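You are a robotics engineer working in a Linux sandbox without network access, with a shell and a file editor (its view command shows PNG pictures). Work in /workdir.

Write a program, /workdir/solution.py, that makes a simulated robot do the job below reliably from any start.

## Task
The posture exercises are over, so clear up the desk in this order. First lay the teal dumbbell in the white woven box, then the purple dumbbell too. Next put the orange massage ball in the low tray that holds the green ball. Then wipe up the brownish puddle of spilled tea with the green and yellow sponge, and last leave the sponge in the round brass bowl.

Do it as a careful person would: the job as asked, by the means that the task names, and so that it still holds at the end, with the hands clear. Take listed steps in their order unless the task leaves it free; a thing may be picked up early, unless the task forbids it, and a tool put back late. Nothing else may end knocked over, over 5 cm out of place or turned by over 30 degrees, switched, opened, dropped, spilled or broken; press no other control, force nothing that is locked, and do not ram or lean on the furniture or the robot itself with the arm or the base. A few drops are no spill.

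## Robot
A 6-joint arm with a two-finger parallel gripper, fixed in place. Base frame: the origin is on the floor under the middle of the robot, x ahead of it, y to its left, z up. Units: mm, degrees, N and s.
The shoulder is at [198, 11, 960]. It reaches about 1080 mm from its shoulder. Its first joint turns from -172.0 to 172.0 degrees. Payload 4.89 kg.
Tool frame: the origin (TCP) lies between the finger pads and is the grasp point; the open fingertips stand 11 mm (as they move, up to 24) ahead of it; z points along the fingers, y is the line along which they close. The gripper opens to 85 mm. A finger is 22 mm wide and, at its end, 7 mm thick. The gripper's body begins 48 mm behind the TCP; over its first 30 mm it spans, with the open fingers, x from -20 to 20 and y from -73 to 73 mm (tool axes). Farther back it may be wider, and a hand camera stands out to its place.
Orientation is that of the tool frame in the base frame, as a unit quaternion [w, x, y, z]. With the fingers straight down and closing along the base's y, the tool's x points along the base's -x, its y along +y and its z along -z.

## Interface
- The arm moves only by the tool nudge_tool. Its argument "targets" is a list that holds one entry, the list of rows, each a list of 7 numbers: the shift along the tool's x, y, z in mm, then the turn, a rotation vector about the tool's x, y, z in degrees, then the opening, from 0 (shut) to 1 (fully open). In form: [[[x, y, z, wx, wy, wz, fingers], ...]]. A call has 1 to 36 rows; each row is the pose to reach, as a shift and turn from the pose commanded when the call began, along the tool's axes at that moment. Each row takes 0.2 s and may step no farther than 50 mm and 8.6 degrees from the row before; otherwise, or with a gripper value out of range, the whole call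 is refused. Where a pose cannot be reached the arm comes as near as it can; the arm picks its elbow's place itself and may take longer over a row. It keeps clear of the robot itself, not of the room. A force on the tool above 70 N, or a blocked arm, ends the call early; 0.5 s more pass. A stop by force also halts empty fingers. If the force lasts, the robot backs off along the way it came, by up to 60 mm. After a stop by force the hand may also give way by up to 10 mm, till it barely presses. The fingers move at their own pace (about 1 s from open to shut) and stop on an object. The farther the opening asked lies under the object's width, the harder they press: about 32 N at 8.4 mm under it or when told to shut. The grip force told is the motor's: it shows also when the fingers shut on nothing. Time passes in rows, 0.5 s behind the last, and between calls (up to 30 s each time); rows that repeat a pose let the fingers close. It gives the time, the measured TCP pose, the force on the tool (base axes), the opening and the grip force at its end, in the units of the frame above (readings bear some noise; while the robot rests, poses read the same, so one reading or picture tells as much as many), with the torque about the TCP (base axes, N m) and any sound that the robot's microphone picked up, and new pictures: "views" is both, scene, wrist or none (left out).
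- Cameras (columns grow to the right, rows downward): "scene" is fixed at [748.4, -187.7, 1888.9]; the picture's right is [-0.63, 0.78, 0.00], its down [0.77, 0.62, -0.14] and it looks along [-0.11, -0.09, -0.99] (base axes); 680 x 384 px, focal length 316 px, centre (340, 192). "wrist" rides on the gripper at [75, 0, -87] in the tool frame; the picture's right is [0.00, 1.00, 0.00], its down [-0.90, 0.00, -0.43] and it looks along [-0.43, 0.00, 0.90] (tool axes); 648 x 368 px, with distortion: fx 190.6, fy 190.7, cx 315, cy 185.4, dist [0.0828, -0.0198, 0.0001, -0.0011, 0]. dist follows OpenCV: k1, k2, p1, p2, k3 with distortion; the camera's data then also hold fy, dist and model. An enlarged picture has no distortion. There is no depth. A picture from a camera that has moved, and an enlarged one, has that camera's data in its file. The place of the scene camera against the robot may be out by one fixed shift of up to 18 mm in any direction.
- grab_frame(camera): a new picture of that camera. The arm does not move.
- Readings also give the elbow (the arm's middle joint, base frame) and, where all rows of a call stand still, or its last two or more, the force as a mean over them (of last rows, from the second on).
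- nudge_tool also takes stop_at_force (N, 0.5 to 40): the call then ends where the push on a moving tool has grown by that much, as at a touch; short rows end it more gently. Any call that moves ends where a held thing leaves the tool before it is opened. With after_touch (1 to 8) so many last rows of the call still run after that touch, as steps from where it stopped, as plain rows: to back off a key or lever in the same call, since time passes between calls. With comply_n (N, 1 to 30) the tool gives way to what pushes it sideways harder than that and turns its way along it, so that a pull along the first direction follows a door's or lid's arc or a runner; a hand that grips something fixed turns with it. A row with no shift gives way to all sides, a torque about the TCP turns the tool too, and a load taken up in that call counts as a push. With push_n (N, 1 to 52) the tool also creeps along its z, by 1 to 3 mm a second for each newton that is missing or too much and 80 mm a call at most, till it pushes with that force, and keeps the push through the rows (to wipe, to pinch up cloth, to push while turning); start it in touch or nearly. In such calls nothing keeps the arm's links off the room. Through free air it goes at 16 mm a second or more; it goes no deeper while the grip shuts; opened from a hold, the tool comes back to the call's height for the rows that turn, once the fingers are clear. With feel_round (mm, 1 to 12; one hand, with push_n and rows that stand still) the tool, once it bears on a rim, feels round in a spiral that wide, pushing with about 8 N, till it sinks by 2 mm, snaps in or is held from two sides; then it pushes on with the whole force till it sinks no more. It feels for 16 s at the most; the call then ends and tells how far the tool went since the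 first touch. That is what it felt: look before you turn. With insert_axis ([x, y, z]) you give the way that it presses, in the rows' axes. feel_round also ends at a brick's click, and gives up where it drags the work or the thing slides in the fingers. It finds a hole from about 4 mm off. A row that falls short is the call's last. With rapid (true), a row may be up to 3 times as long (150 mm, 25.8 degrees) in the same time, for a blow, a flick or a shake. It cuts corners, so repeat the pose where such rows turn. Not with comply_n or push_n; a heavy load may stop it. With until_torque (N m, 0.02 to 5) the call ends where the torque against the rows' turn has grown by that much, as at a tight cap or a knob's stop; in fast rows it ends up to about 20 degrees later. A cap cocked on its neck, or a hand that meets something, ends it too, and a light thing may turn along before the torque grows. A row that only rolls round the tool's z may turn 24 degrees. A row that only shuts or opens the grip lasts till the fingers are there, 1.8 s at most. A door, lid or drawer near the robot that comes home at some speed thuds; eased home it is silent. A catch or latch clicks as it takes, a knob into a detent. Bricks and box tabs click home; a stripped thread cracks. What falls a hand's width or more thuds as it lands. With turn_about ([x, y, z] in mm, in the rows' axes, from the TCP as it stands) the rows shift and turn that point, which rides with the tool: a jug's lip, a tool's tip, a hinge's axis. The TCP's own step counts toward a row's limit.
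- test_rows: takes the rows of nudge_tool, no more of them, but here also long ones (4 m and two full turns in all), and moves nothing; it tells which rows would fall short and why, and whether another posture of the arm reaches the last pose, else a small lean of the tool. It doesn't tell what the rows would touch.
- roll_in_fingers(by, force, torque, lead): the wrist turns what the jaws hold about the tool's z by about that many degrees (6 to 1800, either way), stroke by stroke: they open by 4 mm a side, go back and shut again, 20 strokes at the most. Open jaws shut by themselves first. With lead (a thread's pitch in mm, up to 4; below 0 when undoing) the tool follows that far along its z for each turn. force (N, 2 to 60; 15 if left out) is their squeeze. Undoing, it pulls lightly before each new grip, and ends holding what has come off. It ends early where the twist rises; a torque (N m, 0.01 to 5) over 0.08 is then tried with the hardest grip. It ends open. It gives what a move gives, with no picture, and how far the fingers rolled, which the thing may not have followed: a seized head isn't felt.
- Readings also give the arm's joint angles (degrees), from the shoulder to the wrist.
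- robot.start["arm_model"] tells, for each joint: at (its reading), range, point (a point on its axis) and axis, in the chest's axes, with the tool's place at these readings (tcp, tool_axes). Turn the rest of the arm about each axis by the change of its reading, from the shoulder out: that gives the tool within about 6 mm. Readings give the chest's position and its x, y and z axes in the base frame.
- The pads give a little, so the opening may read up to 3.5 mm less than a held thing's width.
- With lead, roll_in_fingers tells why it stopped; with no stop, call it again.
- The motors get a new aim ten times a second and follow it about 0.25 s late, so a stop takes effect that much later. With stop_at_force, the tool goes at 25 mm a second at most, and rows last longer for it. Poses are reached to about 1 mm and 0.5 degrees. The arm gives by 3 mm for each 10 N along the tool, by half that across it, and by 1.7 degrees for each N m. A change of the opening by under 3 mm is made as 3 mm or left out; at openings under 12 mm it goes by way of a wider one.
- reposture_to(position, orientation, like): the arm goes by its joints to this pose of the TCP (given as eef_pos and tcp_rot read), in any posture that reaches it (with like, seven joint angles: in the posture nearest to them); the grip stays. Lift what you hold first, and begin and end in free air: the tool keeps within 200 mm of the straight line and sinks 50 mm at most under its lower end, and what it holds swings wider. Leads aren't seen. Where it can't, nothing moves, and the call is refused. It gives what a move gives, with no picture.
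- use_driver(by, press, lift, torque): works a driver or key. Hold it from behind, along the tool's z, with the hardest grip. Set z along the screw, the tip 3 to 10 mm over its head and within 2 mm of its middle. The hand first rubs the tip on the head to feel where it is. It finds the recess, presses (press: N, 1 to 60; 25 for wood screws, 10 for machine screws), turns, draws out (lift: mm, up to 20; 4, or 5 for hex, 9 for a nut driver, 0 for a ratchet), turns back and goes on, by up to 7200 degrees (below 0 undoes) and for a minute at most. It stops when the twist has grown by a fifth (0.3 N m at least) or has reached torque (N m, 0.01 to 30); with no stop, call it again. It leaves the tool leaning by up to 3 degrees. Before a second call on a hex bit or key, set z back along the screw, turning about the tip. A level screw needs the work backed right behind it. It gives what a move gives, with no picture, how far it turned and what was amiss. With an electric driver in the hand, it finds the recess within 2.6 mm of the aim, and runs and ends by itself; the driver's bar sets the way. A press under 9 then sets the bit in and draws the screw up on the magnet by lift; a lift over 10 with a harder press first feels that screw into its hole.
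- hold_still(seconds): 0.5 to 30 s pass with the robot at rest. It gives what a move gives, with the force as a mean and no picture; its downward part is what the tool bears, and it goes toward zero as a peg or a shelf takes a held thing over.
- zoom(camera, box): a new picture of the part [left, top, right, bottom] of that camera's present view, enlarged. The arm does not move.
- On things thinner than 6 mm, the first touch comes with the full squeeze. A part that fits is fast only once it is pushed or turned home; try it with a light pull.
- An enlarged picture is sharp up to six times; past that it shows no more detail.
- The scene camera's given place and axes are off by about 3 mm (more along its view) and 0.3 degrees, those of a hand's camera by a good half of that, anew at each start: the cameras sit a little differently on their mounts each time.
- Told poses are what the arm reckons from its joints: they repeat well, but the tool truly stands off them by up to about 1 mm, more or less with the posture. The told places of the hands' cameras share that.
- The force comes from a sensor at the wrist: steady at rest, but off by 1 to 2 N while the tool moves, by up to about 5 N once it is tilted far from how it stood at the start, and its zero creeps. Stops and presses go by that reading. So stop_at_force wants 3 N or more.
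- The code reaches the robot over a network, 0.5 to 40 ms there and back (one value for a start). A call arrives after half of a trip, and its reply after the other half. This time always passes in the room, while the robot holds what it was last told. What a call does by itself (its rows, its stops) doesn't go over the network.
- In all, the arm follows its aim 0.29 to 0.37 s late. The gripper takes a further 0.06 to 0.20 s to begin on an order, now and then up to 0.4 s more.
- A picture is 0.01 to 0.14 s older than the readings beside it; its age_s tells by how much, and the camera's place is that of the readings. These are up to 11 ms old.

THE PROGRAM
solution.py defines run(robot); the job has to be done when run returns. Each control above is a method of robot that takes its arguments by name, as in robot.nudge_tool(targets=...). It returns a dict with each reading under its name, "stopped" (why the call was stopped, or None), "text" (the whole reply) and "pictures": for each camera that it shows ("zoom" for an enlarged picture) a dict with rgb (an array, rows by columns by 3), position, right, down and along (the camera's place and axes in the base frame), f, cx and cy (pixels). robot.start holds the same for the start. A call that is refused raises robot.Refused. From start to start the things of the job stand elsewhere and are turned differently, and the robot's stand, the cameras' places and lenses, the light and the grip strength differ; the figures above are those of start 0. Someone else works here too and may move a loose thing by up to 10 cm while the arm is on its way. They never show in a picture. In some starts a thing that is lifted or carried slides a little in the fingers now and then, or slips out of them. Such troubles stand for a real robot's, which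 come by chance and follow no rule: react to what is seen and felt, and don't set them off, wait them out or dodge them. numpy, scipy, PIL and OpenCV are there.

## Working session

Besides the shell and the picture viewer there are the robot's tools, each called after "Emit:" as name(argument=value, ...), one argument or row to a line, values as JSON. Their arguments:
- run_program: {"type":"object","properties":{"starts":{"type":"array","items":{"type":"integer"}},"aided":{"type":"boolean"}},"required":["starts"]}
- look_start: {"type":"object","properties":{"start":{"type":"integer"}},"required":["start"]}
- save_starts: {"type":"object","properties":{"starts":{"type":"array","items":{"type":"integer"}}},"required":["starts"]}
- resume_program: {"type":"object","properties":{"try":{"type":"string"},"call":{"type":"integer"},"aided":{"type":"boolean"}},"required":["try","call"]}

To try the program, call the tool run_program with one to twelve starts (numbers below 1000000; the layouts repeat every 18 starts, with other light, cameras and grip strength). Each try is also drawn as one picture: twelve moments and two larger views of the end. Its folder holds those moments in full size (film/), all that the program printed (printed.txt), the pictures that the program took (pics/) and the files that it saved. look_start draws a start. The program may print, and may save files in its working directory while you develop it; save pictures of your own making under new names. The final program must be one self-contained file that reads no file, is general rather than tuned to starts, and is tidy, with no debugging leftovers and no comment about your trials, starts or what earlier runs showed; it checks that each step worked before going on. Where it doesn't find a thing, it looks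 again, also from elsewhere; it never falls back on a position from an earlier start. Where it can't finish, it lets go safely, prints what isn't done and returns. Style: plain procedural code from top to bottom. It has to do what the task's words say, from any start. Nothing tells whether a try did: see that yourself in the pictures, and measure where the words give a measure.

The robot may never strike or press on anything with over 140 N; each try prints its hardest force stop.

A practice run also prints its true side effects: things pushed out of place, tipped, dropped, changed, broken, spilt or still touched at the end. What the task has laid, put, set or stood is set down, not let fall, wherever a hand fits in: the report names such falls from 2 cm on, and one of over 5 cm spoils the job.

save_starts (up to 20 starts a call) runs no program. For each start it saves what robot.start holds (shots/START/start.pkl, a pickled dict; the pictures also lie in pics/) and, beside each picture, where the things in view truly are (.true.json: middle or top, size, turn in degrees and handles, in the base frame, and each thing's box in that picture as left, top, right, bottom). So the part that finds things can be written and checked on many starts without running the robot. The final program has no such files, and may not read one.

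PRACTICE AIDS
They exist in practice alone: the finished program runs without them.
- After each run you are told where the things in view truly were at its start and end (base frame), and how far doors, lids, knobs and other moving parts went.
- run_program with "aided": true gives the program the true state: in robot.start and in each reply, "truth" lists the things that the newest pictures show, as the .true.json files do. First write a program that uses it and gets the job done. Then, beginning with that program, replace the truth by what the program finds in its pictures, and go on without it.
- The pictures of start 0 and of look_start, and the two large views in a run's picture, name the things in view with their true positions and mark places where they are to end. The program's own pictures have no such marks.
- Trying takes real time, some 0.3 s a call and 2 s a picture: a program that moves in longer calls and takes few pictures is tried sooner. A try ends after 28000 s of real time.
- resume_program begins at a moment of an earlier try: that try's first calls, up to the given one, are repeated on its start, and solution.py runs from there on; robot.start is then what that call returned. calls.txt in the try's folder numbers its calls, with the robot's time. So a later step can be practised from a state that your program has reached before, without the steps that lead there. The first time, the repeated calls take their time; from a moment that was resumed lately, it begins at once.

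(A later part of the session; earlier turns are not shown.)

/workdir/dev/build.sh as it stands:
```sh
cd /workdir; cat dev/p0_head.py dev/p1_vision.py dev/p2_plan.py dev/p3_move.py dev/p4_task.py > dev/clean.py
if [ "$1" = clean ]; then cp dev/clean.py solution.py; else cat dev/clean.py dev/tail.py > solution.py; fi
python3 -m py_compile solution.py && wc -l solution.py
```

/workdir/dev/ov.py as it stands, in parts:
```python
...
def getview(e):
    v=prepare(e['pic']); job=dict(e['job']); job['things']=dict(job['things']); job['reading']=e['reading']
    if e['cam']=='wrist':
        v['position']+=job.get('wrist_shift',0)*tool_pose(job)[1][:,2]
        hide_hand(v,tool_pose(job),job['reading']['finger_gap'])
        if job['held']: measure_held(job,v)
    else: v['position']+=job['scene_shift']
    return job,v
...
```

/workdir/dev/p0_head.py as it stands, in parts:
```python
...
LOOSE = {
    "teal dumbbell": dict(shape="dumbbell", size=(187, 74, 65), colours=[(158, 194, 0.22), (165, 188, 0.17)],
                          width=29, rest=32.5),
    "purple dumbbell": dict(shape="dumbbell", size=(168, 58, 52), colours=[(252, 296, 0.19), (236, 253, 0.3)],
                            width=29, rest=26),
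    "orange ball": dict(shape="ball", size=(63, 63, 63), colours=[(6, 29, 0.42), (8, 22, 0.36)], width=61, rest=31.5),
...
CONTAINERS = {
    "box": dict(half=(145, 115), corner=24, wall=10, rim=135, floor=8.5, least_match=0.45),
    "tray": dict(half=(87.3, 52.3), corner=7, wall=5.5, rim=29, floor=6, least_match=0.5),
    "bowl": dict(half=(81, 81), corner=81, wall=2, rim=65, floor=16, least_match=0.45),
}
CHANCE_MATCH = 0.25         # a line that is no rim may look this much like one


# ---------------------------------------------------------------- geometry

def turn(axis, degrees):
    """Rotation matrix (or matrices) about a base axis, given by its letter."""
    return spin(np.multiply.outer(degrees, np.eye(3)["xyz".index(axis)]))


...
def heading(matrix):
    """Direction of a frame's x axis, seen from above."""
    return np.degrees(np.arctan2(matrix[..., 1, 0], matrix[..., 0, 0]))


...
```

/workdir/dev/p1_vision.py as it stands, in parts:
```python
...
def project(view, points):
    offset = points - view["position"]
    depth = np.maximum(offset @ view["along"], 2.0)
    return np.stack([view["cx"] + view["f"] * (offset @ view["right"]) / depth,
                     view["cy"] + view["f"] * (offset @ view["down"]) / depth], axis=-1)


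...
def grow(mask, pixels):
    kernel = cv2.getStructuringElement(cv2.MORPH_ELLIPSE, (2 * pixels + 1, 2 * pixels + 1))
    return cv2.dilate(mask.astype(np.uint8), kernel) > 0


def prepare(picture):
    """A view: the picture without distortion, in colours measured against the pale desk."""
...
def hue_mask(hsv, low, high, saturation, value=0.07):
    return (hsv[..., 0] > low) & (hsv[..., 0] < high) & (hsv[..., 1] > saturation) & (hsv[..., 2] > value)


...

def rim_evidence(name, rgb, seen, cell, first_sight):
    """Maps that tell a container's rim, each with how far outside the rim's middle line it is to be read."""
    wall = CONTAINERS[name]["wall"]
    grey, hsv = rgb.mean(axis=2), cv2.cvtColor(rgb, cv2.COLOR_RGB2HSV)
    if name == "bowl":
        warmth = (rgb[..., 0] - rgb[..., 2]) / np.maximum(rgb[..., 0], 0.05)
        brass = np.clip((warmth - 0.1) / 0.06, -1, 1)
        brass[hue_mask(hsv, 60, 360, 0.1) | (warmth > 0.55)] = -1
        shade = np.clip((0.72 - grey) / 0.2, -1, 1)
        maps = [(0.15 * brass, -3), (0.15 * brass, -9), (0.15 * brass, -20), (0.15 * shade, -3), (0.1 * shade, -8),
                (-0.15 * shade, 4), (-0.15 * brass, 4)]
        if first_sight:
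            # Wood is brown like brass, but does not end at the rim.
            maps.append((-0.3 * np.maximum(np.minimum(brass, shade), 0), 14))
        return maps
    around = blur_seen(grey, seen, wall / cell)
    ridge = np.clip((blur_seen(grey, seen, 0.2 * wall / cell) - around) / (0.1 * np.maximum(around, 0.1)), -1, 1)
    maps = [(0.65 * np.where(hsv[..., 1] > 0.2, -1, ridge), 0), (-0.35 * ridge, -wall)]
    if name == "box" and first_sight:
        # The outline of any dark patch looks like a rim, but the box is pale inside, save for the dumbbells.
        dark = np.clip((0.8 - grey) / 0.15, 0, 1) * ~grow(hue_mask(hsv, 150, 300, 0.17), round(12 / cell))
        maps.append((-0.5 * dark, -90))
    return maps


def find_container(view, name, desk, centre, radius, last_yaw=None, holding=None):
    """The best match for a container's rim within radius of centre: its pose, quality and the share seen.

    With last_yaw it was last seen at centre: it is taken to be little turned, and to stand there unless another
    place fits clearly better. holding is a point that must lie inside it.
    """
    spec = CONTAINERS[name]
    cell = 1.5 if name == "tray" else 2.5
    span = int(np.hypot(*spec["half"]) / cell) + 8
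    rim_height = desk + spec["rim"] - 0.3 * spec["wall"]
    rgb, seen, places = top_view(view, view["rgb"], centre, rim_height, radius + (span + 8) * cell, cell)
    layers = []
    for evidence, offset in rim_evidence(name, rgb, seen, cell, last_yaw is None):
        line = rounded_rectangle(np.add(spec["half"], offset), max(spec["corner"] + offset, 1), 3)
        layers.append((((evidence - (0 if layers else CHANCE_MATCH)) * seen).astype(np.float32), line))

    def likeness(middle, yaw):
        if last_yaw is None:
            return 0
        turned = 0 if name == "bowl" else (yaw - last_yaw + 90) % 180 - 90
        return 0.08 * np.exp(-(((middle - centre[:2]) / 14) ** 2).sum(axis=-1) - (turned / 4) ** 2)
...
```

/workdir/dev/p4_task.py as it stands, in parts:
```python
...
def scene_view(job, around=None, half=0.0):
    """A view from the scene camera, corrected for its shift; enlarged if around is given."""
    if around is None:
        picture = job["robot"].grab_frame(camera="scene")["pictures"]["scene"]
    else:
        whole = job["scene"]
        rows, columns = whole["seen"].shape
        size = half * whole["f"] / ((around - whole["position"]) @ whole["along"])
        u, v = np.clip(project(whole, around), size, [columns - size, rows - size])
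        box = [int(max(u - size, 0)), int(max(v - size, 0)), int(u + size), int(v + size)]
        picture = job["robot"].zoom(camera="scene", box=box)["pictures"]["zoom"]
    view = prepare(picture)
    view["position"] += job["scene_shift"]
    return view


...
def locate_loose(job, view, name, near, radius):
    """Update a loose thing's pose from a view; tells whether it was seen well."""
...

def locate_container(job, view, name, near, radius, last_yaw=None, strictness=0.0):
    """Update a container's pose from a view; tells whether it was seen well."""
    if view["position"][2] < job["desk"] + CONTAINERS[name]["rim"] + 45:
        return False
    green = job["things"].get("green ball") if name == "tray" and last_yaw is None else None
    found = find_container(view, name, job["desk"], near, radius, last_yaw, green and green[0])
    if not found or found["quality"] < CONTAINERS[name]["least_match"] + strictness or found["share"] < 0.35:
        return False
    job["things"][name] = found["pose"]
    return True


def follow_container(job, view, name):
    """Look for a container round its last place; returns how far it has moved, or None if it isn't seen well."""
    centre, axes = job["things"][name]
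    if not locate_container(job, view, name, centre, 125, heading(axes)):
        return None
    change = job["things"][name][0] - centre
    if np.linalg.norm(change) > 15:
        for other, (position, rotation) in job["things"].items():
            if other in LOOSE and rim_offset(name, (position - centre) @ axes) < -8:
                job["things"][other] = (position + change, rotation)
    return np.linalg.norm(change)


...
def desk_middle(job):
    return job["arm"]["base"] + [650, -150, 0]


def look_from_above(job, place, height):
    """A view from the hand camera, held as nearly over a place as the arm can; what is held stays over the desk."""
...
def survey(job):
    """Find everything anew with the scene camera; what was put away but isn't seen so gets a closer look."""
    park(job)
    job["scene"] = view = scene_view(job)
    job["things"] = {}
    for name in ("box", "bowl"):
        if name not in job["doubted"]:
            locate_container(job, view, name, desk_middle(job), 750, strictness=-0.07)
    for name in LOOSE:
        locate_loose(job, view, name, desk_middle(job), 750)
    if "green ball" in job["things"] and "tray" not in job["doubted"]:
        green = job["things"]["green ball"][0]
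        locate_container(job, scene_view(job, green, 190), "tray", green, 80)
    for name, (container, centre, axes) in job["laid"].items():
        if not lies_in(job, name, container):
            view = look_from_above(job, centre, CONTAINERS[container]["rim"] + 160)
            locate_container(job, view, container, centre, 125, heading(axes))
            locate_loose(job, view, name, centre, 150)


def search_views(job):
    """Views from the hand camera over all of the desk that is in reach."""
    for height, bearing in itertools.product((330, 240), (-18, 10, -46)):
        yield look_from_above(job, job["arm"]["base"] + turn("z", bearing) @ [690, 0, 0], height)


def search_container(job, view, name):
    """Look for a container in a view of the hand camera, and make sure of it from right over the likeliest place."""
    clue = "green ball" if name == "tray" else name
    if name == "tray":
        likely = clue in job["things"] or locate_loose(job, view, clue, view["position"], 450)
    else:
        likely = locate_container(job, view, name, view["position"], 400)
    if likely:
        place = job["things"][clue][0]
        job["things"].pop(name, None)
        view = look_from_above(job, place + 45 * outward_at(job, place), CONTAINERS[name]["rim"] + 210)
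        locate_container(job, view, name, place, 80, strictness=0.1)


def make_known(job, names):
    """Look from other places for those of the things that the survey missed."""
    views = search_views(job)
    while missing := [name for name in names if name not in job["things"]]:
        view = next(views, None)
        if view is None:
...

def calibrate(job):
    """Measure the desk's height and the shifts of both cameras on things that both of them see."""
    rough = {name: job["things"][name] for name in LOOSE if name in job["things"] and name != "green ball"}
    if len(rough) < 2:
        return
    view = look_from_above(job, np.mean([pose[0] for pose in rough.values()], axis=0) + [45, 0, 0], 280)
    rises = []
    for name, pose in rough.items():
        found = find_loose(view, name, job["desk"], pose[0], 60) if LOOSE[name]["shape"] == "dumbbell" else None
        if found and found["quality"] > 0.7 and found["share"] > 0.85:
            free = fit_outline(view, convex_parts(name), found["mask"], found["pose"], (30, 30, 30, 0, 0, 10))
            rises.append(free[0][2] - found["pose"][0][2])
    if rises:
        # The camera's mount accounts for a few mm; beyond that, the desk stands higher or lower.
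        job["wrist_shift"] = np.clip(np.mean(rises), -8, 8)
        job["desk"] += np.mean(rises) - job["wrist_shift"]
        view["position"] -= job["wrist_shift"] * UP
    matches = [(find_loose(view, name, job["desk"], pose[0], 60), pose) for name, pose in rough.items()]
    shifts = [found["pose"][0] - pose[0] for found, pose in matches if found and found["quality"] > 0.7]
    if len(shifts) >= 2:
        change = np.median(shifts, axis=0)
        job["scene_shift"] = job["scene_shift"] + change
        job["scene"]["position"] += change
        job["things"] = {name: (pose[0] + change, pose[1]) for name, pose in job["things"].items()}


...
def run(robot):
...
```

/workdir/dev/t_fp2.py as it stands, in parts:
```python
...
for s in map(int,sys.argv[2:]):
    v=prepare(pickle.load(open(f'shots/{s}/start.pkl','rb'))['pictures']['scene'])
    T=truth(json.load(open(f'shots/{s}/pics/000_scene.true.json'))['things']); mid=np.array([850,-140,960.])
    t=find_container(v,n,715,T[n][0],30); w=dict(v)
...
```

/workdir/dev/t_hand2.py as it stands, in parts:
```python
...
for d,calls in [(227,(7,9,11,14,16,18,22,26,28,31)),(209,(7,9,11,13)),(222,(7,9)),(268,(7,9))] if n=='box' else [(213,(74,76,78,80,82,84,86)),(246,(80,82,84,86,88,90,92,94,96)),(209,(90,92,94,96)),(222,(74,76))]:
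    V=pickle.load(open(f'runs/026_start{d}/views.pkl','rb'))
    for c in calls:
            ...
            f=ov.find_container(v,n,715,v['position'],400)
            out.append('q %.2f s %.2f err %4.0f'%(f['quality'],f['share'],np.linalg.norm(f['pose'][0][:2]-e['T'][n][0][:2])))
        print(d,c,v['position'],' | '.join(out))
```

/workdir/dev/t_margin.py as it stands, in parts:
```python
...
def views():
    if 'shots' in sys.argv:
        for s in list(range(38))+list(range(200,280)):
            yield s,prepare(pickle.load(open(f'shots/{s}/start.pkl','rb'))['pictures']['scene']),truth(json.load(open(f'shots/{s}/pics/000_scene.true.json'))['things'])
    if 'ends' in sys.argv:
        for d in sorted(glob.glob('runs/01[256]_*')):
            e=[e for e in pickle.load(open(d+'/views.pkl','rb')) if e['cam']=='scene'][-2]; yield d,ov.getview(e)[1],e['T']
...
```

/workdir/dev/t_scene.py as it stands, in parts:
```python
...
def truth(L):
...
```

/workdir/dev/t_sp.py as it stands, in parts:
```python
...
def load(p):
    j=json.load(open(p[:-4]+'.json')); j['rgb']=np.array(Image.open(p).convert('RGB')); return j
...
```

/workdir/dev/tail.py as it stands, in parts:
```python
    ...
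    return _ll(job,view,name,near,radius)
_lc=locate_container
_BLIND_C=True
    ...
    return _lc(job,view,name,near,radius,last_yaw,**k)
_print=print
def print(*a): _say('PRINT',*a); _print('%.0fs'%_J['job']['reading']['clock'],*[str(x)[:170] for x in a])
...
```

```bash
cd /workdir && cat > dev/t_hand3.py <<'E'
import sys,pickle,glob,inspect
sys.path.insert(0,'dev'); import ov; from ov import *
np.set_printoptions(precision=0,suppress=True)
src=open('dev/p1_vision.py').read(); src=src[src.index('def rim_evidence'):src.index('def find_container')]
n='box'
for d,calls in eval(sys.argv[1]):
    V=pickle.load(open(f'runs/026_start{d}/views.pkl','rb'))
    for c in calls:
        e=next(e for e in V if e['call']==c); job,v=getview(e); out=[]
        for th in (0.5,0.6,0.68):
            exec(src.replace('(0.8 - grey)','(%g - grey)'%th),ov.__dict__)
            f=ov.find_container(v,n,715,v['position'],400)
            out.append('q %.2f s %.2f err %4.0f'%(f['quality'],f['share'],np.linalg.norm(f['pose'][0][:2]-e['T'][n][0][:2])))
        print(d,c,v['position'],' | '.join(out))
E
(python3 dev/t_hand3.py '[(227,(7,9,11,14,16,18,22,26,28,31))]' > dev/o1.txt 2>&1 & python3 dev/t_hand3.py '[(209,(7,9,11,13,94,96)),(222,(7,9,76)),(268,(7,9,77)),(213,(76,84))]' > dev/o2.txt 2>&1; wait); cat dev/o1.txt dev/o2.txt
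```

```text
227 7 [ 716. -214. 1125.] q 0.47 s 0.75 err   46 | q 0.46 s 0.75 err   48 | q 0.44 s 0.75 err   48
227 9 [ 740.  119. 1126.] q 0.55 s 0.60 err  898 | q 0.55 s 0.60 err  898 | q 0.55 s 0.60 err  898
227 11 [ 764.  427. 1141.] q 0.56 s 0.66 err  975 | q 0.53 s 0.61 err  702 | q 0.50 s 0.28 err 1323
227 14 [ 536. -495. 1123.] q 0.61 s 0.92 err    6 | q 0.61 s 0.92 err    6 | q 0.56 s 0.92 err    6
227 16 [ 754. -311. 1140.] q 0.45 s 0.91 err    7 | q 0.43 s 0.91 err    7 | q 0.69 s 0.23 err  228
227 18 [ 716. -214. 1035.] q 0.61 s 0.44 err  224 | q 0.61 s 0.44 err  224 | q 0.61 s 0.44 err  224
227 22 [ 829. -489. 1140.] q 0.45 s 0.92 err    6 | q 0.53 s 0.50 err  234 | q 0.61 s 0.23 err  507
227 26 [ 740.  119. 1035.] q 0.64 s 0.37 err  887 | q 0.64 s 0.37 err  887 | q 0.64 s 0.37 err  887
227 28 [ 740.  357. 1140.] q 0.92 s 0.44 err 1291 | q 0.84 s 0.44 err 1292 | q 0.43 s 0.14 err  520
227 31 [ 540. -497. 1034.] q 0.46 s 0.86 err    7 | q 0.45 s 0.85 err   36 | q 0.65 s 0.29 err  258
209 7 [ 716. -214. 1132.] q 0.58 s 0.87 err    6 | q 0.55 s 0.87 err    6 | q 0.49 s 0.87 err    6
209 9 [ 741.  120. 1135.] q 0.51 s 0.64 err  905 | q 0.51 s 0.64 err  905 | q 0.51 s 0.64 err  905
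209 11 [ 539. -498. 1134.] q 0.82 s 0.92 err    3 | q 0.81 s 0.92 err    3 | q 0.75 s 0.92 err    3
209 13 [ 705. -577. 1148.] q 0.79 s 0.81 err    2 | q 0.79 s 0.81 err    2 | q 0.77 s 0.81 err    2
209 94 [ 743.  119. 1133.] q 0.54 s 0.62 err  905 | q 0.54 s 0.62 err  905 | q 0.53 s 0.62 err  905
209 96 [ 885.  181. 1079.] q 0.86 s 0.48 err  572 | q 0.67 s 0.48 err  571 | q 0.48 s 0.48 err  571
222 7 [ 716. -214. 1135.] q 0.72 s 0.70 err    4 | q 0.65 s 0.70 err    4 | q 0.55 s 0.71 err    3
222 9 [ 652. -499. 1150.] q 0.85 s 0.80 err    3 | q 0.85 s 0.80 err    3 | q 0.85 s 0.80 err    3
222 76 [ 847.  176. 1080.] q 0.63 s 0.42 err  938 | q 0.67 s 0.36 err  973 | q 0.63 s 0.36 err  976
268 7 [ 716. -213. 1134.] q 0.72 s 0.70 err    2 | q 0.68 s 0.70 err    2 | q 0.61 s 0.71 err    2
268 9 [ 651. -579. 1151.] q 0.88 s 0.72 err    4 | q 0.87 s 0.72 err    4 | q 0.78 s 0.72 err    4
268 77 [ 881.  146. 1079.] q 0.61 s 0.35 err  709 | q 0.61 s 0.35 err  709 | q 0.61 s 0.35 err  709
213 76 [ 738.  120. 1133.] q 0.76 s 0.57 err  884 | q 0.76 s 0.57 err  884 | q 0.76 s 0.57 err  884
213 84 [ 989.  146. 1077.] q 0.53 s 0.53 err  867 | q 0.65 s 0.36 err  714 | q 0.65 s 0.36 err  714
```

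```bash
cd /workdir && python3 - <<'E'
p='dev/p4_task.py'; s=open(p).read()
old=s[s.index('def locate_container('):s.index('def follow_container(')]
new='''def locate_container(job, view, name, near, radius, last_yaw=None, least=None):
    """Update a container's pose from a view; tells whether it was seen well."""
    if view["position"][2] < job["desk"] + CONTAINERS[name]["rim"] + 45:
        return False
    least_match, least_share = least or (CONTAINERS[name]["least_match"], 0.35)
    green = job["things"].get("green ball") if name == "tray" and last_yaw is None else None
    found = find_container(view, name, job["desk"], near, radius, last_yaw, green and green[0])
    if not found or found["quality"] < least_match or found["share"] < least_share:
        return False
    job["things"][name] = found["pose"]
    return True


'''
s=s.replace(old,new)
s=s.replace('750, strictness=-0.07)','750, least=SCENE_SIGHTING)')
old=s[s.index('def search_views('):s.index('def calibrate(')]
new='''def search_views(job):
    """Views from the hand camera over all of the desk that is in reach."""
    for radius, height, bearings in ((690, 330, (-18, 10, -46)), (850, 280, (-38, -14, 10)), (580, 300, (12, -16, -44))):
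        for bearing in bearings:
            yield look_from_above(job, job["arm"]["base"] + turn("z", bearing) @ [radius, 0, 0], height)


def make_known(job, names):
    """Look from other places for those of the things that the survey missed."""
    views = search_views(job)
    while missing := [name for name in names if name not in job["things"]]:
        view = next(views, None)
        if view is None:
            job["doubted"].clear()
            raise RuntimeError(f"the {missing[0]} is nowhere to be seen")
        for name in missing:
            if name in LOOSE:
                locate_loose(job, view, name, view["position"], 450)
            elif name != "tray":
                locate_container(job, view, name, view["position"], 300, least=SEARCH_SIGHTING)
            elif "green ball" in job["things"] or locate_loose(job, view, "green ball", view["position"], 450):
                locate_container(job, view, name, job["things"]["green ball"][0], 80, least=SEARCH_SIGHTING)


'''
s=s.replace(old,new)
open(p,'w').write(s)
p='dev/p0_head.py'; s=open(p).read()
s=s.replace('''CHANCE_MATCH = 0.25         # a line that is no rim may look this much like one
''','''CHANCE_MATCH = 0.25         # a line that is no rim may look this much like one
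# The least match, and the least share of the rim in view, at which a container is taken as newly found.
SCENE_SIGHTING = (0.38, 0.35)
SEARCH_SIGHTING = (0.55, 0.7)
''')
open(p,'w').write(s)
E
sh dev/build.sh
cat > dev/t_dark.py <<'E'
import sys,pickle,json,glob
sys.path.insert(0,'dev'); import t_scene; from t_scene import *
import ov
src=open('dev/p1_vision.py').read(); src=src[src.index('def rim_evidence'):src.index('def find_container')]
exec(src.replace('(0.8 - grey)','(%s - grey)'%sys.argv[1]),ov.__dict__)
n='box'; mid=np.array([850,-140,960.]); R=[]
def views():
    for s in list(range(38))+list(range(200,280)):
        yield s,prepare(pickle.load(open(f'shots/{s}/start.pkl','rb'))['pictures']['scene']),truth(json.load(open(f'shots/{s}/pics/000_scene.true.json'))['things'])
    for d in sorted(glob.glob('runs/01[256]_*')):
        e=[e for e in pickle.load(open(d+'/views.pkl','rb')) if e['cam']=='scene'][-2]; yield d,ov.getview(e)[1],e['T']
for s,v,T in views():
    if n not in T: continue
    w=ov.find_container(v,n,715,mid,750); e=np.linalg.norm(w['pose'][0][:2]-T[n][0][:2]); R.append((w['quality'],w['share']))
    if e>30 or w['quality']<.5: print(s,'err %.0f q %.2f s %.2f'%(e,w['quality'],w['share']),w['pose'][0])
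print(len(R),np.percentile(R,[0,5,50],axis=0).round(2).tolist())
E
(python3 dev/t_dark.py 0.62 > dev/o1.txt 2>&1 & python3 dev/t_dark.py 0.7 > dev/o2.txt 2>&1; wait); cat dev/o1.txt; echo; cat dev/o2.txt
```

```text
1564 solution.py
209 err 8 q 0.45 s 1.00 [ 662.5 -547.3  715. ]
227 err 7 q 0.45 s 1.00 [ 670.  -542.5  715. ]
262 err 253 q 0.49 s 1.00 [ 923.  -674.8  715. ]
154 [[0.45, 0.95], [0.56, 1.0], [0.72, 1.0]]

209 err 8 q 0.43 s 1.00 [ 662.5 -546.6  715. ]
227 err 7 q 0.45 s 1.00 [ 670.  -542.5  715. ]
262 err 10 q 0.46 s 1.00 [ 667.5 -720.   715. ]
154 [[0.43, 0.95], [0.56, 1.0], [0.72, 1.0]]
```

```bash
cd /workdir && python3 - <<'E'
p='dev/p1_vision.py'; s=open(p).read()
s=s.replace('def rim_evidence(name, rgb, seen, cell, first_sight):','def rim_evidence(name, rgb, seen, cell, first_sight, shaded):')
s=s.replace('''        dark = np.clip((0.8 - grey) / 0.15, 0, 1) * ~grow(hue_mask(hsv, 150, 300, 0.17), round(12 / cell))
        maps.append((-0.5 * dark, -90))
''','''        dumbbells = grow(hue_mask(hsv, 150, 300, 0.17), round(12 / cell))
        dark = np.clip(((0.6 if shaded else 0.8) - grey) / 0.15, 0, 1)
        maps.append((-0.5 * dark * ~dumbbells, -90))
''')
s=s.replace('''    layers = []
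    for evidence, offset in rim_evidence(name, rgb, seen, cell, last_yaw is None):''','''    under_hand = view["position"][2] < desk + 600
    layers = []
    for evidence, offset in rim_evidence(name, rgb, seen, cell, last_yaw is None, under_hand):''')
open(p,'w').write(s)
p='dev/p4_task.py'; s=open(p).read()
s=s.replace('''    for radius, height, bearings in ((690, 330, (-18, 10, -46)), (850, 280, (-38, -14, 10)), (580, 300, (12, -16, -44))):
        for bearing in bearings:
''','''    arcs = ((690, 330, (-18, 10, -46)), (850, 280, (-38, -14, 10)), (580, 300, (12, -16, -44)))
    for radius, height, bearings in arcs:
        for bearing in bearings:
''')
open(p,'w').write(s)
E
sh dev/build.sh
```

```text
1567 solution.py
```

Emit:
run_program(
  starts=[213,246,227,262],
  aided=true,
)

```text
start 213: the program ran to its end; ended at 921 s after 488 calls; force stops 0; side effects: sponge was laid on the spill, not wiped over it; picture: runs/027_start213/film.png
truly, at the start (base frame, mm): dumbbell middle [660.0, -150.0, 748.0], turned 0.0 degrees; woven box middle [670.0, -500.0, 782.0], turned -90.0 degrees; dumbbell middle [694.0, -252.0, 741.0], turned -169.0 degrees; massage ball middle [721.0, 19.0, 746.0], turned -89.0 degrees; ball tray top [870.0, -71.0, 721.0], turned 0.0 degrees; sponge middle [620.0, -30.0, 731.0]; medium metal bowl middle [985.0, 222.0, 748.0], turned 94.0 degrees
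truly, at the end (base frame, mm): dumbbell middle [670.0, -448.0, 756.0], turned 0.0 degrees; woven box middle [670.0, -500.0, 782.0], turned -90.0 degrees; dumbbell middle [678.0, -529.0, 749.0], turned -179.0 degrees; massage ball middle [834.0, -70.0, 752.0], turned -114.0 degrees; ball tray top [870.0, -71.0, 721.0], turned 0.0 degrees; sponge middle [620.0, -30.0, 731.0]; medium metal bowl middle [985.0, 222.0, 748.0], turned 94.0 degrees; massage ball middle [910.0, -71.0, 752.0], turned 0.0 degrees; ball tray middle [870.0, -71.0, 730.0], turned 0.0 degrees; resistance tube grip middle [998.0, -4.0, 728.0], turned -90.0 degrees; timer dial middle [874.0, -266.0, 759.0], turned to 0.0 degrees (shut 0.0, open 270.0); resistance tube middle [1088.0, -143.0, 721.0]; stretch timer middle [870.0, -300.0, 733.0], turned -90.0 degrees; resistance tube grip middle [1178.0, -4.0, 728.0], turned -90.0 degrees; start key middle [857.0, -345.0, 751.0], slid to -0.0 (shut 0.0, open 2.0); hourglass middle [985.0, -405.0, 777.0], turned -90.0 degrees
truly, parts that move: timer dial turns from 0 (shut) to 270 (open) degrees: 0 at the start, 0 to 0 on the way, 0 at the end; start key slides from 0 (shut) to 2 (open) mm: -0 at the start, -0 to -0 on the way, -0 at the end; left pedal turns from 0 (shut) to 360 (open) degrees: -0 at the start, -0 to -0 on the way, -0 at the end
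159s wipe up the tea: the bowl is nowhere to be seen
210s wipe up the tea: the bowl is nowhere to be seen
262s wipe up the tea: the bowl is nowhere to be seen
313s wipe up the tea: the bowl is nowhere to be seen
352s leave the sponge in the bowl: the bowl is nowhere to be seen
403s leave the sponge in the bowl: the bowl is nowhere to be seen
454s leave the sponge in the bowl: the bowl is nowhere to be seen
506s leave the sponge in the bowl: the bowl is nowhere to be seen
557s wipe up the tea: the bowl is nowhere to be seen
608s wipe up the tea: the bowl is nowhere to be seen
660s wipe up the tea: the bowl is nowhere to be seen
711s wipe up the tea: the bowl is nowhere to be seen
750s leave the sponge in the bowl: the bowl is nowhere to be seen
801s leave the sponge in the bowl: the bowl is nowhere to be seen
853s leave the sponge in the bowl: the bowl is nowhere to be seen
904s leave the sponge in the bowl: the bowl is nowhere to be seen
920s Not done: wipe up the tea; leave the sponge in the bowl

start 246: the program ran to its end; ended at 954 s after 492 calls; force stops 0; side effects: sponge was laid on the spill, not wiped over it; picture: runs/027_start246/film.png
truly, at the start (base frame, mm): dumbbell middle [702.0, -228.0, 748.0], turned -172.0 degrees; woven box middle [720.0, -550.0, 782.0], turned -90.0 degrees; dumbbell middle [710.0, -320.0, 741.0], turned 0.0 degrees; massage ball middle [833.0, -87.0, 746.0], turned 111.0 degrees; ball tray top [960.0, -120.0, 721.0], turned -90.0 degrees; sponge middle [638.0, -63.0, 731.0]; medium metal bowl middle [1063.0, 160.0, 748.0], turned -172.0 degrees
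truly, at the end (base frame, mm): dumbbell middle [720.0, -497.0, 756.0], turned 180.0 degrees; woven box middle [720.0, -550.0, 782.0], turned -90.0 degrees; dumbbell middle [728.0, -589.0, 749.0], turned 0.0 degrees; massage ball middle [958.0, -83.0, 752.0], turned 176.0 degrees; ball tray top [960.0, -120.0, 721.0], turned -90.0 degrees; sponge middle [638.0, -63.0, 731.0]; medium metal bowl middle [1063.0, 160.0, 748.0], turned -172.0 degrees; massage ball middle [960.0, -160.0, 752.0], turned -90.0 degrees; timer dial middle [925.0, -315.0, 759.0], turned to 0.0 degrees (shut 0.0, open 270.0); ball tray middle [960.0, -120.0, 730.0], turned -90.0 degrees; stretch timer middle [920.0, -350.0, 733.0], turned -90.0 degrees; resistance tube grip middle [1048.0, -54.0, 728.0], turned -90.0 degrees; start key middle [907.0, -395.0, 751.0], slid to -0.0 (shut 0.0, open 2.0); resistance tube middle [1138.0, -193.0, 721.0]; hourglass middle [1035.0, -455.0, 777.0], turned -90.0 degrees; tumbler middle [1150.0, -410.0, 761.0], turned -90.0 degrees
truly, parts that move: timer dial turns from 0 (shut) to 270 (open) degrees: 0 at the start, 0 to 0 on the way, 0 at the end; start key slides from 0 (shut) to 2 (open) mm: -0 at the start, -0 to -0 on the way, -0 at the end
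177s wipe up the tea: the bowl is nowhere to be seen
230s wipe up the tea: the bowl is nowhere to be seen
282s wipe up the tea: the bowl is nowhere to be seen
335s wipe up the tea: the bowl is nowhere to be seen
374s leave the sponge in the bowl: the bowl is nowhere to be seen
426s leave the sponge in the bowl: the bowl is nowhere to be seen
479s leave the sponge in the bowl: the bowl is nowhere to be seen
531s leave the sponge in the bowl: the bowl is nowhere to be seen
584s wipe up the tea: the bowl is nowhere to be seen
637s wipe up the tea: the bowl is nowhere to be seen
689s wipe up the tea: the bowl is nowhere to be seen
742s wipe up the tea: the bowl is nowhere to be seen
781s leave the sponge in the bowl: the bowl is nowhere to be seen
833s leave the sponge in the bowl: the bowl is nowhere to be seen
886s leave the sponge in the bowl: the bowl is nowhere to be seen
938s leave the sponge in the bowl: the bowl is nowhere to be seen
954s Not done: wipe up the tea; leave the sponge in the bowl

start 227: the program ran to its end; ended at 344 s after 186 calls; force stops 0; side effects: none; picture: runs/027_start227/film.png
truly, at the start (base frame, mm): dumbbell middle [660.0, -200.0, 748.0], turned 0.0 degrees; woven box middle [670.0, -550.0, 782.0], turned -90.0 degrees; dumbbell middle [631.0, -317.0, 741.0], turned -25.0 degrees; massage ball middle [750.0, -70.0, 746.0], turned -90.0 degrees; ball tray top [882.0, -54.0, 721.0], turned -111.0 degrees; sponge middle [650.0, -40.0, 731.0]; medium metal bowl middle [841.0, 169.0, 748.0], turned 10.0 degrees
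truly, at the end (base frame, mm): dumbbell middle [668.0, -480.0, 756.0], turned 0.0 degrees; woven box middle [670.0, -550.0, 782.0], turned -90.0 degrees; dumbbell middle [675.0, -601.0, 749.0], turned -29.0 degrees; massage ball middle [894.0, -20.0, 752.0], turned 38.0 degrees; ball tray top [882.0, -54.0, 721.0], turned -111.0 degrees; sponge middle [842.0, 167.0, 746.0]; medium metal bowl middle [841.0, 169.0, 748.0], turned 10.0 degrees; ball tray middle [882.0, -54.0, 730.0], turned -111.0 degrees; resistance tube grip middle [998.0, -54.0, 728.0], turned -90.0 degrees; massage ball middle [867.0, -91.0, 752.0], turned -111.0 degrees; yoga block middle [1245.0, 125.0, 827.0], turned -4.0 degrees; yoga block middle [1250.0, 130.0, 752.0], turned 0.0 degrees; resistance tube grip middle [1178.0, -54.0, 728.0], turned -90.0 degrees; foam roller middle [1290.0, -40.0, 865.0], turned -90.0 degrees
truly, parts that move: timer dial turns from 0 (shut) to 270 (open) degrees: 0 at the start, 0 to 0 on the way, 0 at the end; start key slides from 0 (shut) to 2 (open) mm: -0 at the start, -0 to -0 on the way, -0 at the end
37s lay the teal dumbbell in the box: stopped in row 5: the held thing left the tool; the commanded pose is now the measured one
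344s Done.

start 262: the program ran to its end; ended at 315 s after 162 calls; force stops 0; side effects: none; picture: runs/027_start262/film.png
truly, at the start (base frame, mm): dumbbell middle [660.0, -250.0, 748.0], turned 0.0 degrees; woven box middle [675.0, -726.0, 782.0], turned 89.0 degrees; dumbbell middle [683.0, -353.0, 741.0], turned 9.0 degrees; massage ball middle [698.0, -82.0, 746.0], turned 94.0 degrees; ball tray top [887.0, -188.0, 721.0], turned 111.0 degrees; sponge middle [587.0, -94.0, 731.0]; medium metal bowl middle [864.0, 75.0, 748.0], turned 1.0 degrees
truly, at the end (base frame, mm): dumbbell middle [681.0, -675.0, 756.0], turned -179.0 degrees; woven box middle [675.0, -725.0, 782.0], turned 90.0 degrees; dumbbell middle [673.0, -777.0, 749.0], turned -15.0 degrees; massage ball middle [898.0, -219.0, 752.0], turned 102.0 degrees; ball tray top [887.0, -188.0, 721.0], turned 111.0 degrees; sponge middle [863.0, 76.0, 747.0]; medium metal bowl middle [864.0, 75.0, 748.0], turned 1.0 degrees; resistance tube grip middle [998.0, -104.0, 728.0], turned -90.0 degrees; massage ball middle [873.0, -151.0, 752.0], turned 111.0 degrees; yoga block middle [1245.0, 75.0, 827.0], turned -4.0 degrees; ball tray middle [887.0, -188.0, 730.0], turned 111.0 degrees; resistance tube grip middle [1178.0, -104.0, 728.0], turned -90.0 degrees; yoga block middle [1250.0, 80.0, 752.0], turned 0.0 degrees; foam roller middle [1290.0, -90.0, 865.0], turned -90.0 degrees; resistance tube middle [1088.0, -243.0, 721.0]
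truly, parts that move: timer dial turns from 0 (shut) to 270 (open) degrees: 0 at the start, 0 to 0 on the way, 0 at the end; start key slides from 0 (shut) to 2 (open) mm: -0 at the start, -0 to -0 on the way, -0 at the end; left pedal turns from 0 (shut) to 360 (open) degrees: -0 at the start, -0 to -0 on the way, -0 at the end
315s Done.
```

```bash
cd /workdir && for s in 213 246; do echo "--- $s"; grep -E 'cont bowl|PRINT' runs/027_start$s/log.txt | head -10; done; python3 - <<'E'
import pickle,re,subprocess
a=[]
for s in (213,246):
    L=[l for l in open(f'/workdir/runs/027_start{s}/log.txt') if 'cont bowl' in l]
    c=[re.search(r'#(\d+)',l).group(1) for l in L]
    a.append(f'27.{s}:{c[1]},{c[5]}')
subprocess.run(['python3','dev/ov.py',*a],cwd='/workdir')
E
```

```text
--- 213
126.9 #72  cont bowl q 0.64 s 0.30 [ 489.1 -318.5  715. ] err [-495.9 -540.5]
130.7 #74  cont bowl q 0.42 s 0.60 [982.8 221.4 715. ] err [-2.2 -0.6]
137.1 #76  cont bowl q 0.38 s 0.93 [ 449.3 -771.4  715. ] err [-535.7 -993.4]
140.6 #78  cont bowl q 0.34 s 0.00 [ 741.1 -329.8  715. ] err [-243.9 -551.8]
144.4 #80  cont bowl q 0.34 s 0.00 [760.2 -17.7 715. ] err [-224.8 -239.7]
148.2 #82  cont bowl q 0.59 s 0.66 [982.2 225.6 715. ] err [-2.8  3.6]
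151.9 #84  cont bowl q 0.46 s 0.25 [476.5 178.  715. ] err [-508.5  -44. ]
155.3 #86  cont bowl q 0.41 s 0.80 [ 472.9 -358.9  715. ] err [-512.1 -580.9]
158.6 #88  cont bowl q 0.39 s 0.78 [ 445.9 -378.5  715. ] err [-539.1 -600.5]
158.6 PRINT wipe up the tea: the bowl is nowhere to be seen
--- 246
145.4 #76  cont bowl q 0.46 s 0.60 [ 528.6 -387.7  715. ] err [-534.4 -547.7]
149.2 #78  cont bowl q 0.36 s 0.00 [557.7 193.  715. ] err [-505.3   33. ]
155.6 #80  cont bowl q 0.40 s 0.81 [ 457.5 -784.5  715. ] err [-605.5 -944.5]
159.2 #82  cont bowl q 0.38 s 0.80 [ 483.1 -651.6  715. ] err [-579.9 -811.6]
162.9 #84  cont bowl q 0.36 s 0.00 [814.9 -26.4 715. ] err [-248.1 -186.4]
166.7 #86  cont bowl q 0.51 s 1.00 [1061.4  160.8  715. ] err [-1.6  0.8]
170.5 #88  cont bowl q 0.45 s 0.43 [516.1 144.7 715. ] err [-546.9  -15.3]
173.9 #90  cont bowl q 0.37 s 0.88 [ 514.3 -299.9  715. ] err [-548.7 -459.9]
177.3 #92  cont bowl q 0.38 s 0.79 [ 484.  -353.2  715. ] err [-579.  -513.2]
177.3 PRINT wipe up the tea: the bowl is nowhere to be seen
```

View /workdir/dev/t.png

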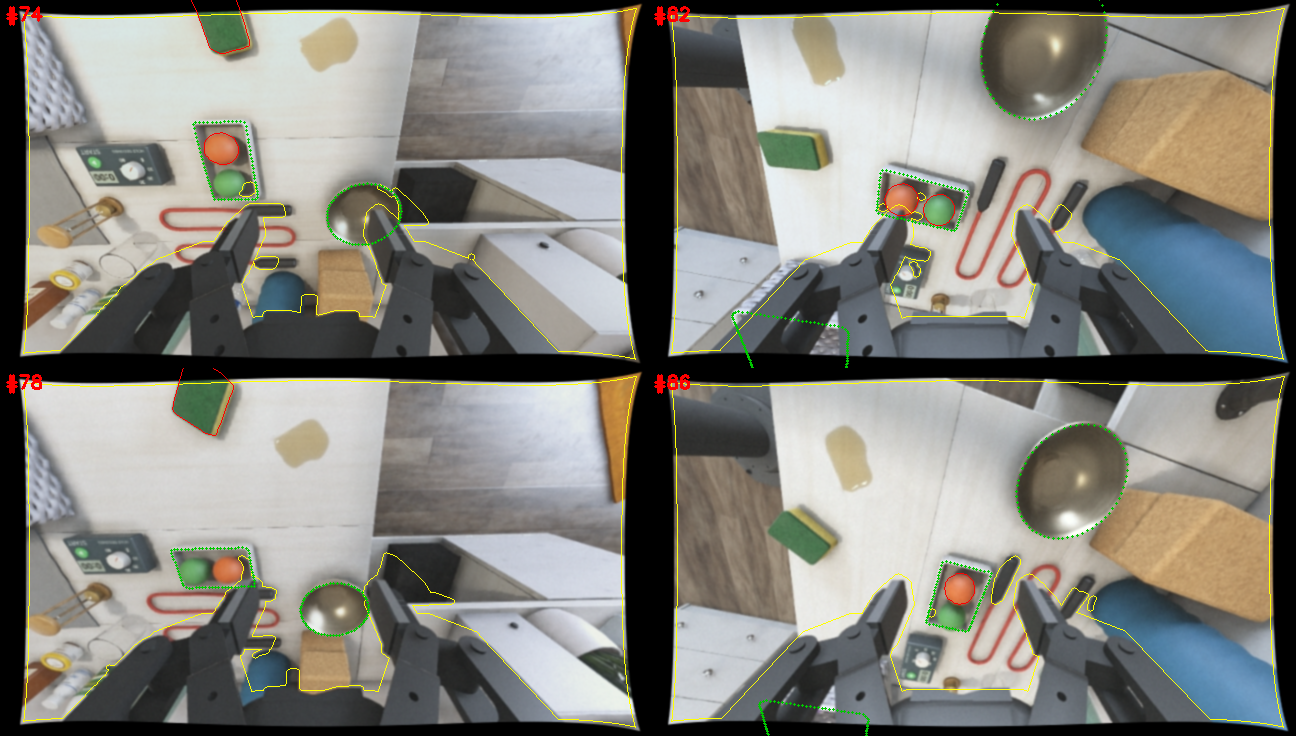

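```bash
cd /workdir && python3 - <<'E'
p='dev/p4_task.py'; s=open(p).read()
old=s[s.index('def locate_container('):s.index('def follow_container(')]
new='''def discover_container(job, view, name, near, radius, least_proof):
    """Look for a container whose place is not known. The tray is the one that holds the green ball."""
    holding = job["things"]["green ball"][0] if name == "tray" else None
    found = find_container(view, name, job["desk"], near, radius, holding=holding)
    if found and (found["quality"] - CHANCE_MATCH) * found["share"] > least_proof:
        job["things"][name] = found["pose"]


def locate_container(job, view, name, centre, axes):
    """Update a container's pose from a view of where it stood; tells whether it was seen well."""
    if view["position"][2] < job["desk"] + CONTAINERS[name]["rim"] + 45:
        return False
    found = find_container(view, name, job["desk"], centre, 125, heading(axes))
    if found["quality"] < CONTAINERS[name]["least_match"] or found["share"] < 0.35:
        return False
    job["things"][name] = found["pose"]
    return True


'''
s=s.replace(old,new)
def rep(a,b):
    global s
    assert s.count(a)==1,a
    s=s.replace(a,b)
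rep('locate_container(job, view, name, centre, 125, heading(axes)):','locate_container(job, view, name, centre, axes):')
rep('locate_container(job, view, name, desk_middle(job), 750, least=SCENE_SIGHTING)','discover_container(job, view, name, desk_middle(job), 750, SCENE_PROOF)')
rep('locate_container(job, scene_view(job, green, 190), "tray", green, 80)','discover_container(job, scene_view(job, green, 190), "tray", green, 80, SCENE_PROOF)')
rep('locate_container(job, view, container, centre, 125, heading(axes))','locate_container(job, view, container, centre, axes)')
rep('locate_container(job, view, name, view["position"], 300, least=SEARCH_SIGHTING)','discover_container(job, view, name, view["position"], 300, SEARCH_PROOF[name])')
rep('locate_container(job, view, name, job["things"]["green ball"][0], 80, least=SEARCH_SIGHTING)','discover_container(job, view, name, job["things"]["green ball"][0], 80, SEARCH_PROOF[name])')
rep('''    arcs = ((690, 330, (-18, 10, -46)), (850, 280, (-38, -14, 10)), (580, 300, (12, -16, -44)))
    for radius, height, bearings in arcs:
        for bearing in bearings:
            yield look_from_above(job, job["arm"]["base"] + turn("z", bearing) @ [radius, 0, 0], height)
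''','''    for radius, bearings in ((690, (-18, 10, -46)), (850, (-38, -14, 10)), (580, (12, -16, -44))):
        for bearing in bearings:
            yield look_from_above(job, job["arm"]["base"] + turn("z", bearing) @ [radius, 0, 0], 330)
''')
open(p,'w').write(s)
p='dev/p0_head.py'; s=open(p).read()
rep('''# The least match, and the least share of the rim in view, at which a container is taken as newly found.
SCENE_SIGHTING = (0.38, 0.35)
SEARCH_SIGHTING = (0.55, 0.7)
''','''
# A container is taken as newly found when its rim's match beyond chance, times the share in view, exceeds this.
# The scene camera picks the best place on the whole desk; a view of the hand camera may not show it at all.
SCENE_PROOF = 0.13
SEARCH_PROOF = {"box": 0.3, "tray": 0.25, "bowl": 0.19}
''')
open(p,'w').write(s)
p='dev/tail.py'; s=open(p).read()
old=s[s.index('_lc=locate_container'):s.index('_print=print')]
s=s.replace(old,'''_dc=discover_container
_BLIND_C=True
def discover_container(job,view,name,*a):
    if view['position'][2]>1600 and (_BLIND_C or _BLIND and 'sponge' in job['laid']): return
    return _dc(job,view,name,*a)
''')
open(p,'w').write(s)
E
sh dev/build.sh
```

```text
1573 solution.py
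```

Emit:
run_program(
  starts=[213,246,227,5,9],
  aided=true,
)

```text
start 213: the program ran to its end; ended at 311 s after 166 calls; force stops 0; side effects: none; picture: runs/028_start213/film.png
truly, at the start (base frame, mm): dumbbell middle [660.0, -150.0, 748.0], turned 0.0 degrees; woven box middle [670.0, -500.0, 782.0], turned -90.0 degrees; dumbbell middle [694.0, -252.0, 741.0], turned -169.0 degrees; massage ball middle [721.0, 19.0, 746.0], turned -89.0 degrees; ball tray top [870.0, -71.0, 721.0], turned 0.0 degrees; sponge middle [620.0, -30.0, 731.0]; medium metal bowl middle [985.0, 222.0, 748.0], turned 94.0 degrees
truly, at the end (base frame, mm): dumbbell middle [670.0, -448.0, 756.0], turned 0.0 degrees; woven box middle [670.0, -500.0, 782.0], turned -90.0 degrees; dumbbell middle [678.0, -530.0, 749.0], turned -179.0 degrees; massage ball middle [833.0, -70.0, 752.0], turned -111.0 degrees; sponge middle [987.0, 221.0, 747.0]; medium metal bowl middle [985.0, 222.0, 748.0], turned 94.0 degrees; resistance tube grip middle [998.0, -4.0, 728.0], turned -90.0 degrees; massage ball middle [910.0, -71.0, 752.0], turned 0.0 degrees; ball tray middle [870.0, -71.0, 730.0], turned 0.0 degrees; yoga block middle [1245.0, 175.0, 827.0], turned -4.0 degrees; resistance tube grip middle [1178.0, -4.0, 728.0], turned -90.0 degrees; yoga block middle [1250.0, 180.0, 752.0], turned 0.0 degrees; foam roller middle [1290.0, 10.0, 865.0], turned -90.0 degrees; resistance tube middle [1088.0, -143.0, 721.0]
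truly, parts that move: timer dial turns from 0 (shut) to 270 (open) degrees: 0 at the start, 0 to 0 on the way, 0 at the end; start key slides from 0 (shut) to 2 (open) mm: -0 at the start, -0 to -0 on the way, -0 at the end; left pedal turns from 0 (shut) to 360 (open) degrees: -0 at the start, -0 to -0 on the way, -0 at the end
311s Done.

start 246: the program ran to its end; ended at 324 s after 167 calls; force stops 0; side effects: none; picture: runs/028_start246/film.png
truly, at the start (base frame, mm): dumbbell middle [702.0, -228.0, 748.0], turned -172.0 degrees; woven box middle [720.0, -550.0, 782.0], turned -90.0 degrees; dumbbell middle [710.0, -320.0, 741.0], turned 0.0 degrees; massage ball middle [833.0, -87.0, 746.0], turned 111.0 degrees; ball tray top [960.0, -120.0, 721.0], turned -90.0 degrees; sponge middle [638.0, -63.0, 731.0]; medium metal bowl middle [1063.0, 160.0, 748.0], turned -172.0 degrees
truly, at the end (base frame, mm): dumbbell middle [720.0, -499.0, 756.0], turned 180.0 degrees; woven box middle [720.0, -550.0, 782.0], turned -90.0 degrees; dumbbell middle [727.0, -589.0, 749.0], turned 0.0 degrees; massage ball middle [958.0, -84.0, 752.0], turned 173.0 degrees; ball tray top [960.0, -120.0, 721.0], turned -90.0 degrees; sponge middle [1065.0, 160.0, 747.0]; medium metal bowl middle [1063.0, 160.0, 748.0], turned -172.0 degrees; resistance tube grip middle [1048.0, -54.0, 728.0], turned -90.0 degrees; ball tray middle [960.0, -120.0, 730.0], turned -90.0 degrees; massage ball middle [960.0, -160.0, 752.0], turned -90.0 degrees; yoga block middle [1295.0, 125.0, 827.0], turned -4.0 degrees; resistance tube grip middle [1228.0, -54.0, 728.0], turned -90.0 degrees; yoga block middle [1300.0, 130.0, 752.0], turned 0.0 degrees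; resistance tube middle [1138.0, -193.0, 721.0]; foam roller middle [1340.0, -40.0, 865.0], turned -90.0 degrees
truly, parts that move: timer dial turns from 0 (shut) to 270 (open) degrees: 0 at the start, 0 to 0 on the way, 0 at the end; start key slides from 0 (shut) to 2 (open) mm: -0 at the start, -0 to -0 on the way, -0 at the end
324s Done.

start 227: the program ran to its end; ended at 297 s after 164 calls; force stops 0; side effects: none; picture: runs/028_start227/film.png
truly, at the start (base frame, mm): dumbbell middle [660.0, -200.0, 748.0], turned 0.0 degrees; woven box middle [670.0, -550.0, 782.0], turned -90.0 degrees; dumbbell middle [631.0, -317.0, 741.0], turned -25.0 degrees; massage ball middle [750.0, -70.0, 746.0], turned -90.0 degrees; ball tray top [882.0, -54.0, 721.0], turned -111.0 degrees; sponge middle [650.0, -40.0, 731.0]; medium metal bowl middle [841.0, 169.0, 748.0], turned 10.0 degrees
truly, at the end (base frame, mm): dumbbell middle [670.0, -500.0, 756.0], turned 0.0 degrees; woven box middle [670.0, -550.0, 782.0], turned -90.0 degrees; dumbbell middle [678.0, -589.0, 749.0], turned 1.0 degrees; massage ball middle [894.0, -22.0, 752.0], turned -41.0 degrees; ball tray top [882.0, -54.0, 721.0], turned -112.0 degrees; sponge middle [842.0, 166.0, 746.0]; medium metal bowl middle [841.0, 169.0, 748.0], turned 10.0 degrees; ball tray middle [882.0, -54.0, 730.0], turned -112.0 degrees; resistance tube grip middle [998.0, -54.0, 728.0], turned -90.0 degrees; massage ball middle [867.0, -91.0, 752.0], turned -112.0 degrees; yoga block middle [1245.0, 125.0, 827.0], turned -4.0 degrees; yoga block middle [1250.0, 130.0, 752.0], turned 0.0 degrees; resistance tube grip middle [1178.0, -54.0, 728.0], turned -90.0 degrees; foam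 roller middle [1290.0, -40.0, 865.0], turned -90.0 degrees
truly, parts that move: timer dial turns from 0 (shut) to 270 (open) degrees: 0 at the start, 0 to 0 on the way, 0 at the end; start key slides from 0 (shut) to 2 (open) mm: -0 at the start, -0 to -0 on the way, -0 at the end
297s Done.

start 5: the program ran to its end; ended at 300 s after 158 calls; force stops 0; side effects: none; picture: runs/028_start5/film.png
truly, at the start (base frame, mm): dumbbell middle [665.0, -173.0, 748.0], turned 173.0 degrees; woven box middle [620.0, -550.0, 782.0], turned -90.0 degrees; dumbbell middle [647.0, -306.0, 741.0], turned -6.0 degrees; massage ball middle [702.0, 19.0, 746.0], turned 102.0 degrees; sponge middle [574.0, -38.0, 731.0]; medium metal bowl middle [866.0, 187.0, 748.0], turned -2.0 degrees
truly, at the end (base frame, mm): dumbbell middle [620.0, -499.0, 756.0], turned 180.0 degrees; woven box middle [620.0, -550.0, 782.0], turned -90.0 degrees; dumbbell middle [627.0, -578.0, 749.0], turned 0.0 degrees; massage ball middle [858.0, -84.0, 752.0], turned 166.0 degrees; sponge middle [869.0, 185.0, 747.0]; medium metal bowl middle [866.0, 187.0, 748.0], turned -2.0 degrees; yoga block middle [1195.0, 125.0, 827.0], turned -4.0 degrees; resistance tube grip middle [948.0, -54.0, 728.0], turned -90.0 degrees; yoga block middle [1200.0, 130.0, 752.0], turned 0.0 degrees; resistance tube grip middle [1128.0, -54.0, 728.0], turned -90.0 degrees; ball tray middle [860.0, -120.0, 730.0], turned -90.0 degrees; foam roller middle [1240.0, -40.0, 865.0], turned -90.0 degrees; massage ball middle [860.0, -160.0, 752.0], turned -90.0 degrees; resistance tube middle [1038.0, -193.0, 721.0]
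truly, parts that move: timer dial turns from 0 (shut) to 270 (open) degrees: 0 at the start, 0 to 0 on the way, 0 at the end; start key slides from 0 (shut) to 2 (open) mm: -0 at the start, -0 to -0 on the way, -0 at the end
300s Done.

start 9: the program ran to its end; ended at 335 s after 171 calls; force stops 0; side effects: none; picture: runs/028_start9/film.png
truly, at the start (base frame, mm): dumbbell middle [694.0, -173.0, 748.0], turned 174.0 degrees; woven box middle [670.0, -550.0, 782.0], turned -90.0 degrees; dumbbell middle [660.0, -320.0, 741.0], turned 0.0 degrees; massage ball middle [737.0, -34.0, 746.0], turned -126.0 degrees; ball tray top [910.0, -120.0, 721.0], turned -90.0 degrees; sponge middle [577.0, -48.0, 731.0]; medium metal bowl middle [879.0, 156.0, 748.0], turned 55.0 degrees
truly, at the end (base frame, mm): dumbbell middle [671.0, -498.0, 756.0], turned 180.0 degrees; woven box middle [670.0, -550.0, 782.0], turned -90.0 degrees; dumbbell middle [677.0, -588.0, 749.0], turned 0.0 degrees; massage ball middle [907.0, -83.0, 752.0], turned -58.0 degrees; ball tray top [910.0, -120.0, 721.0], turned -90.0 degrees; sponge middle [879.0, 157.0, 746.0]; medium metal bowl middle [879.0, 156.0, 748.0], turned 55.0 degrees; resistance tube grip middle [998.0, -54.0, 728.0], turned -90.0 degrees; ball tray middle [910.0, -120.0, 730.0], turned -90.0 degrees; massage ball middle [910.0, -160.0, 752.0], turned -90.0 degrees; yoga block middle [1245.0, 125.0, 827.0], turned -4.0 degrees; resistance tube grip middle [1178.0, -54.0, 728.0], turned -90.0 degrees; yoga block middle [1250.0, 130.0, 752.0], turned 0.0 degrees; foam roller middle [1290.0, -40.0, 865.0], turned -90.0 degrees; resistance tube middle [1088.0, -193.0, 721.0]
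truly, parts that move: timer dial turns from 0 (shut) to 270 (open) degrees: 0 at the start, 0 to 0 on the way, 0 at the end; start key slides from 0 (shut) to 2 (open) mm: -0 at the start, -0 to -0 on the way, -0 at the end
335s Done.
```

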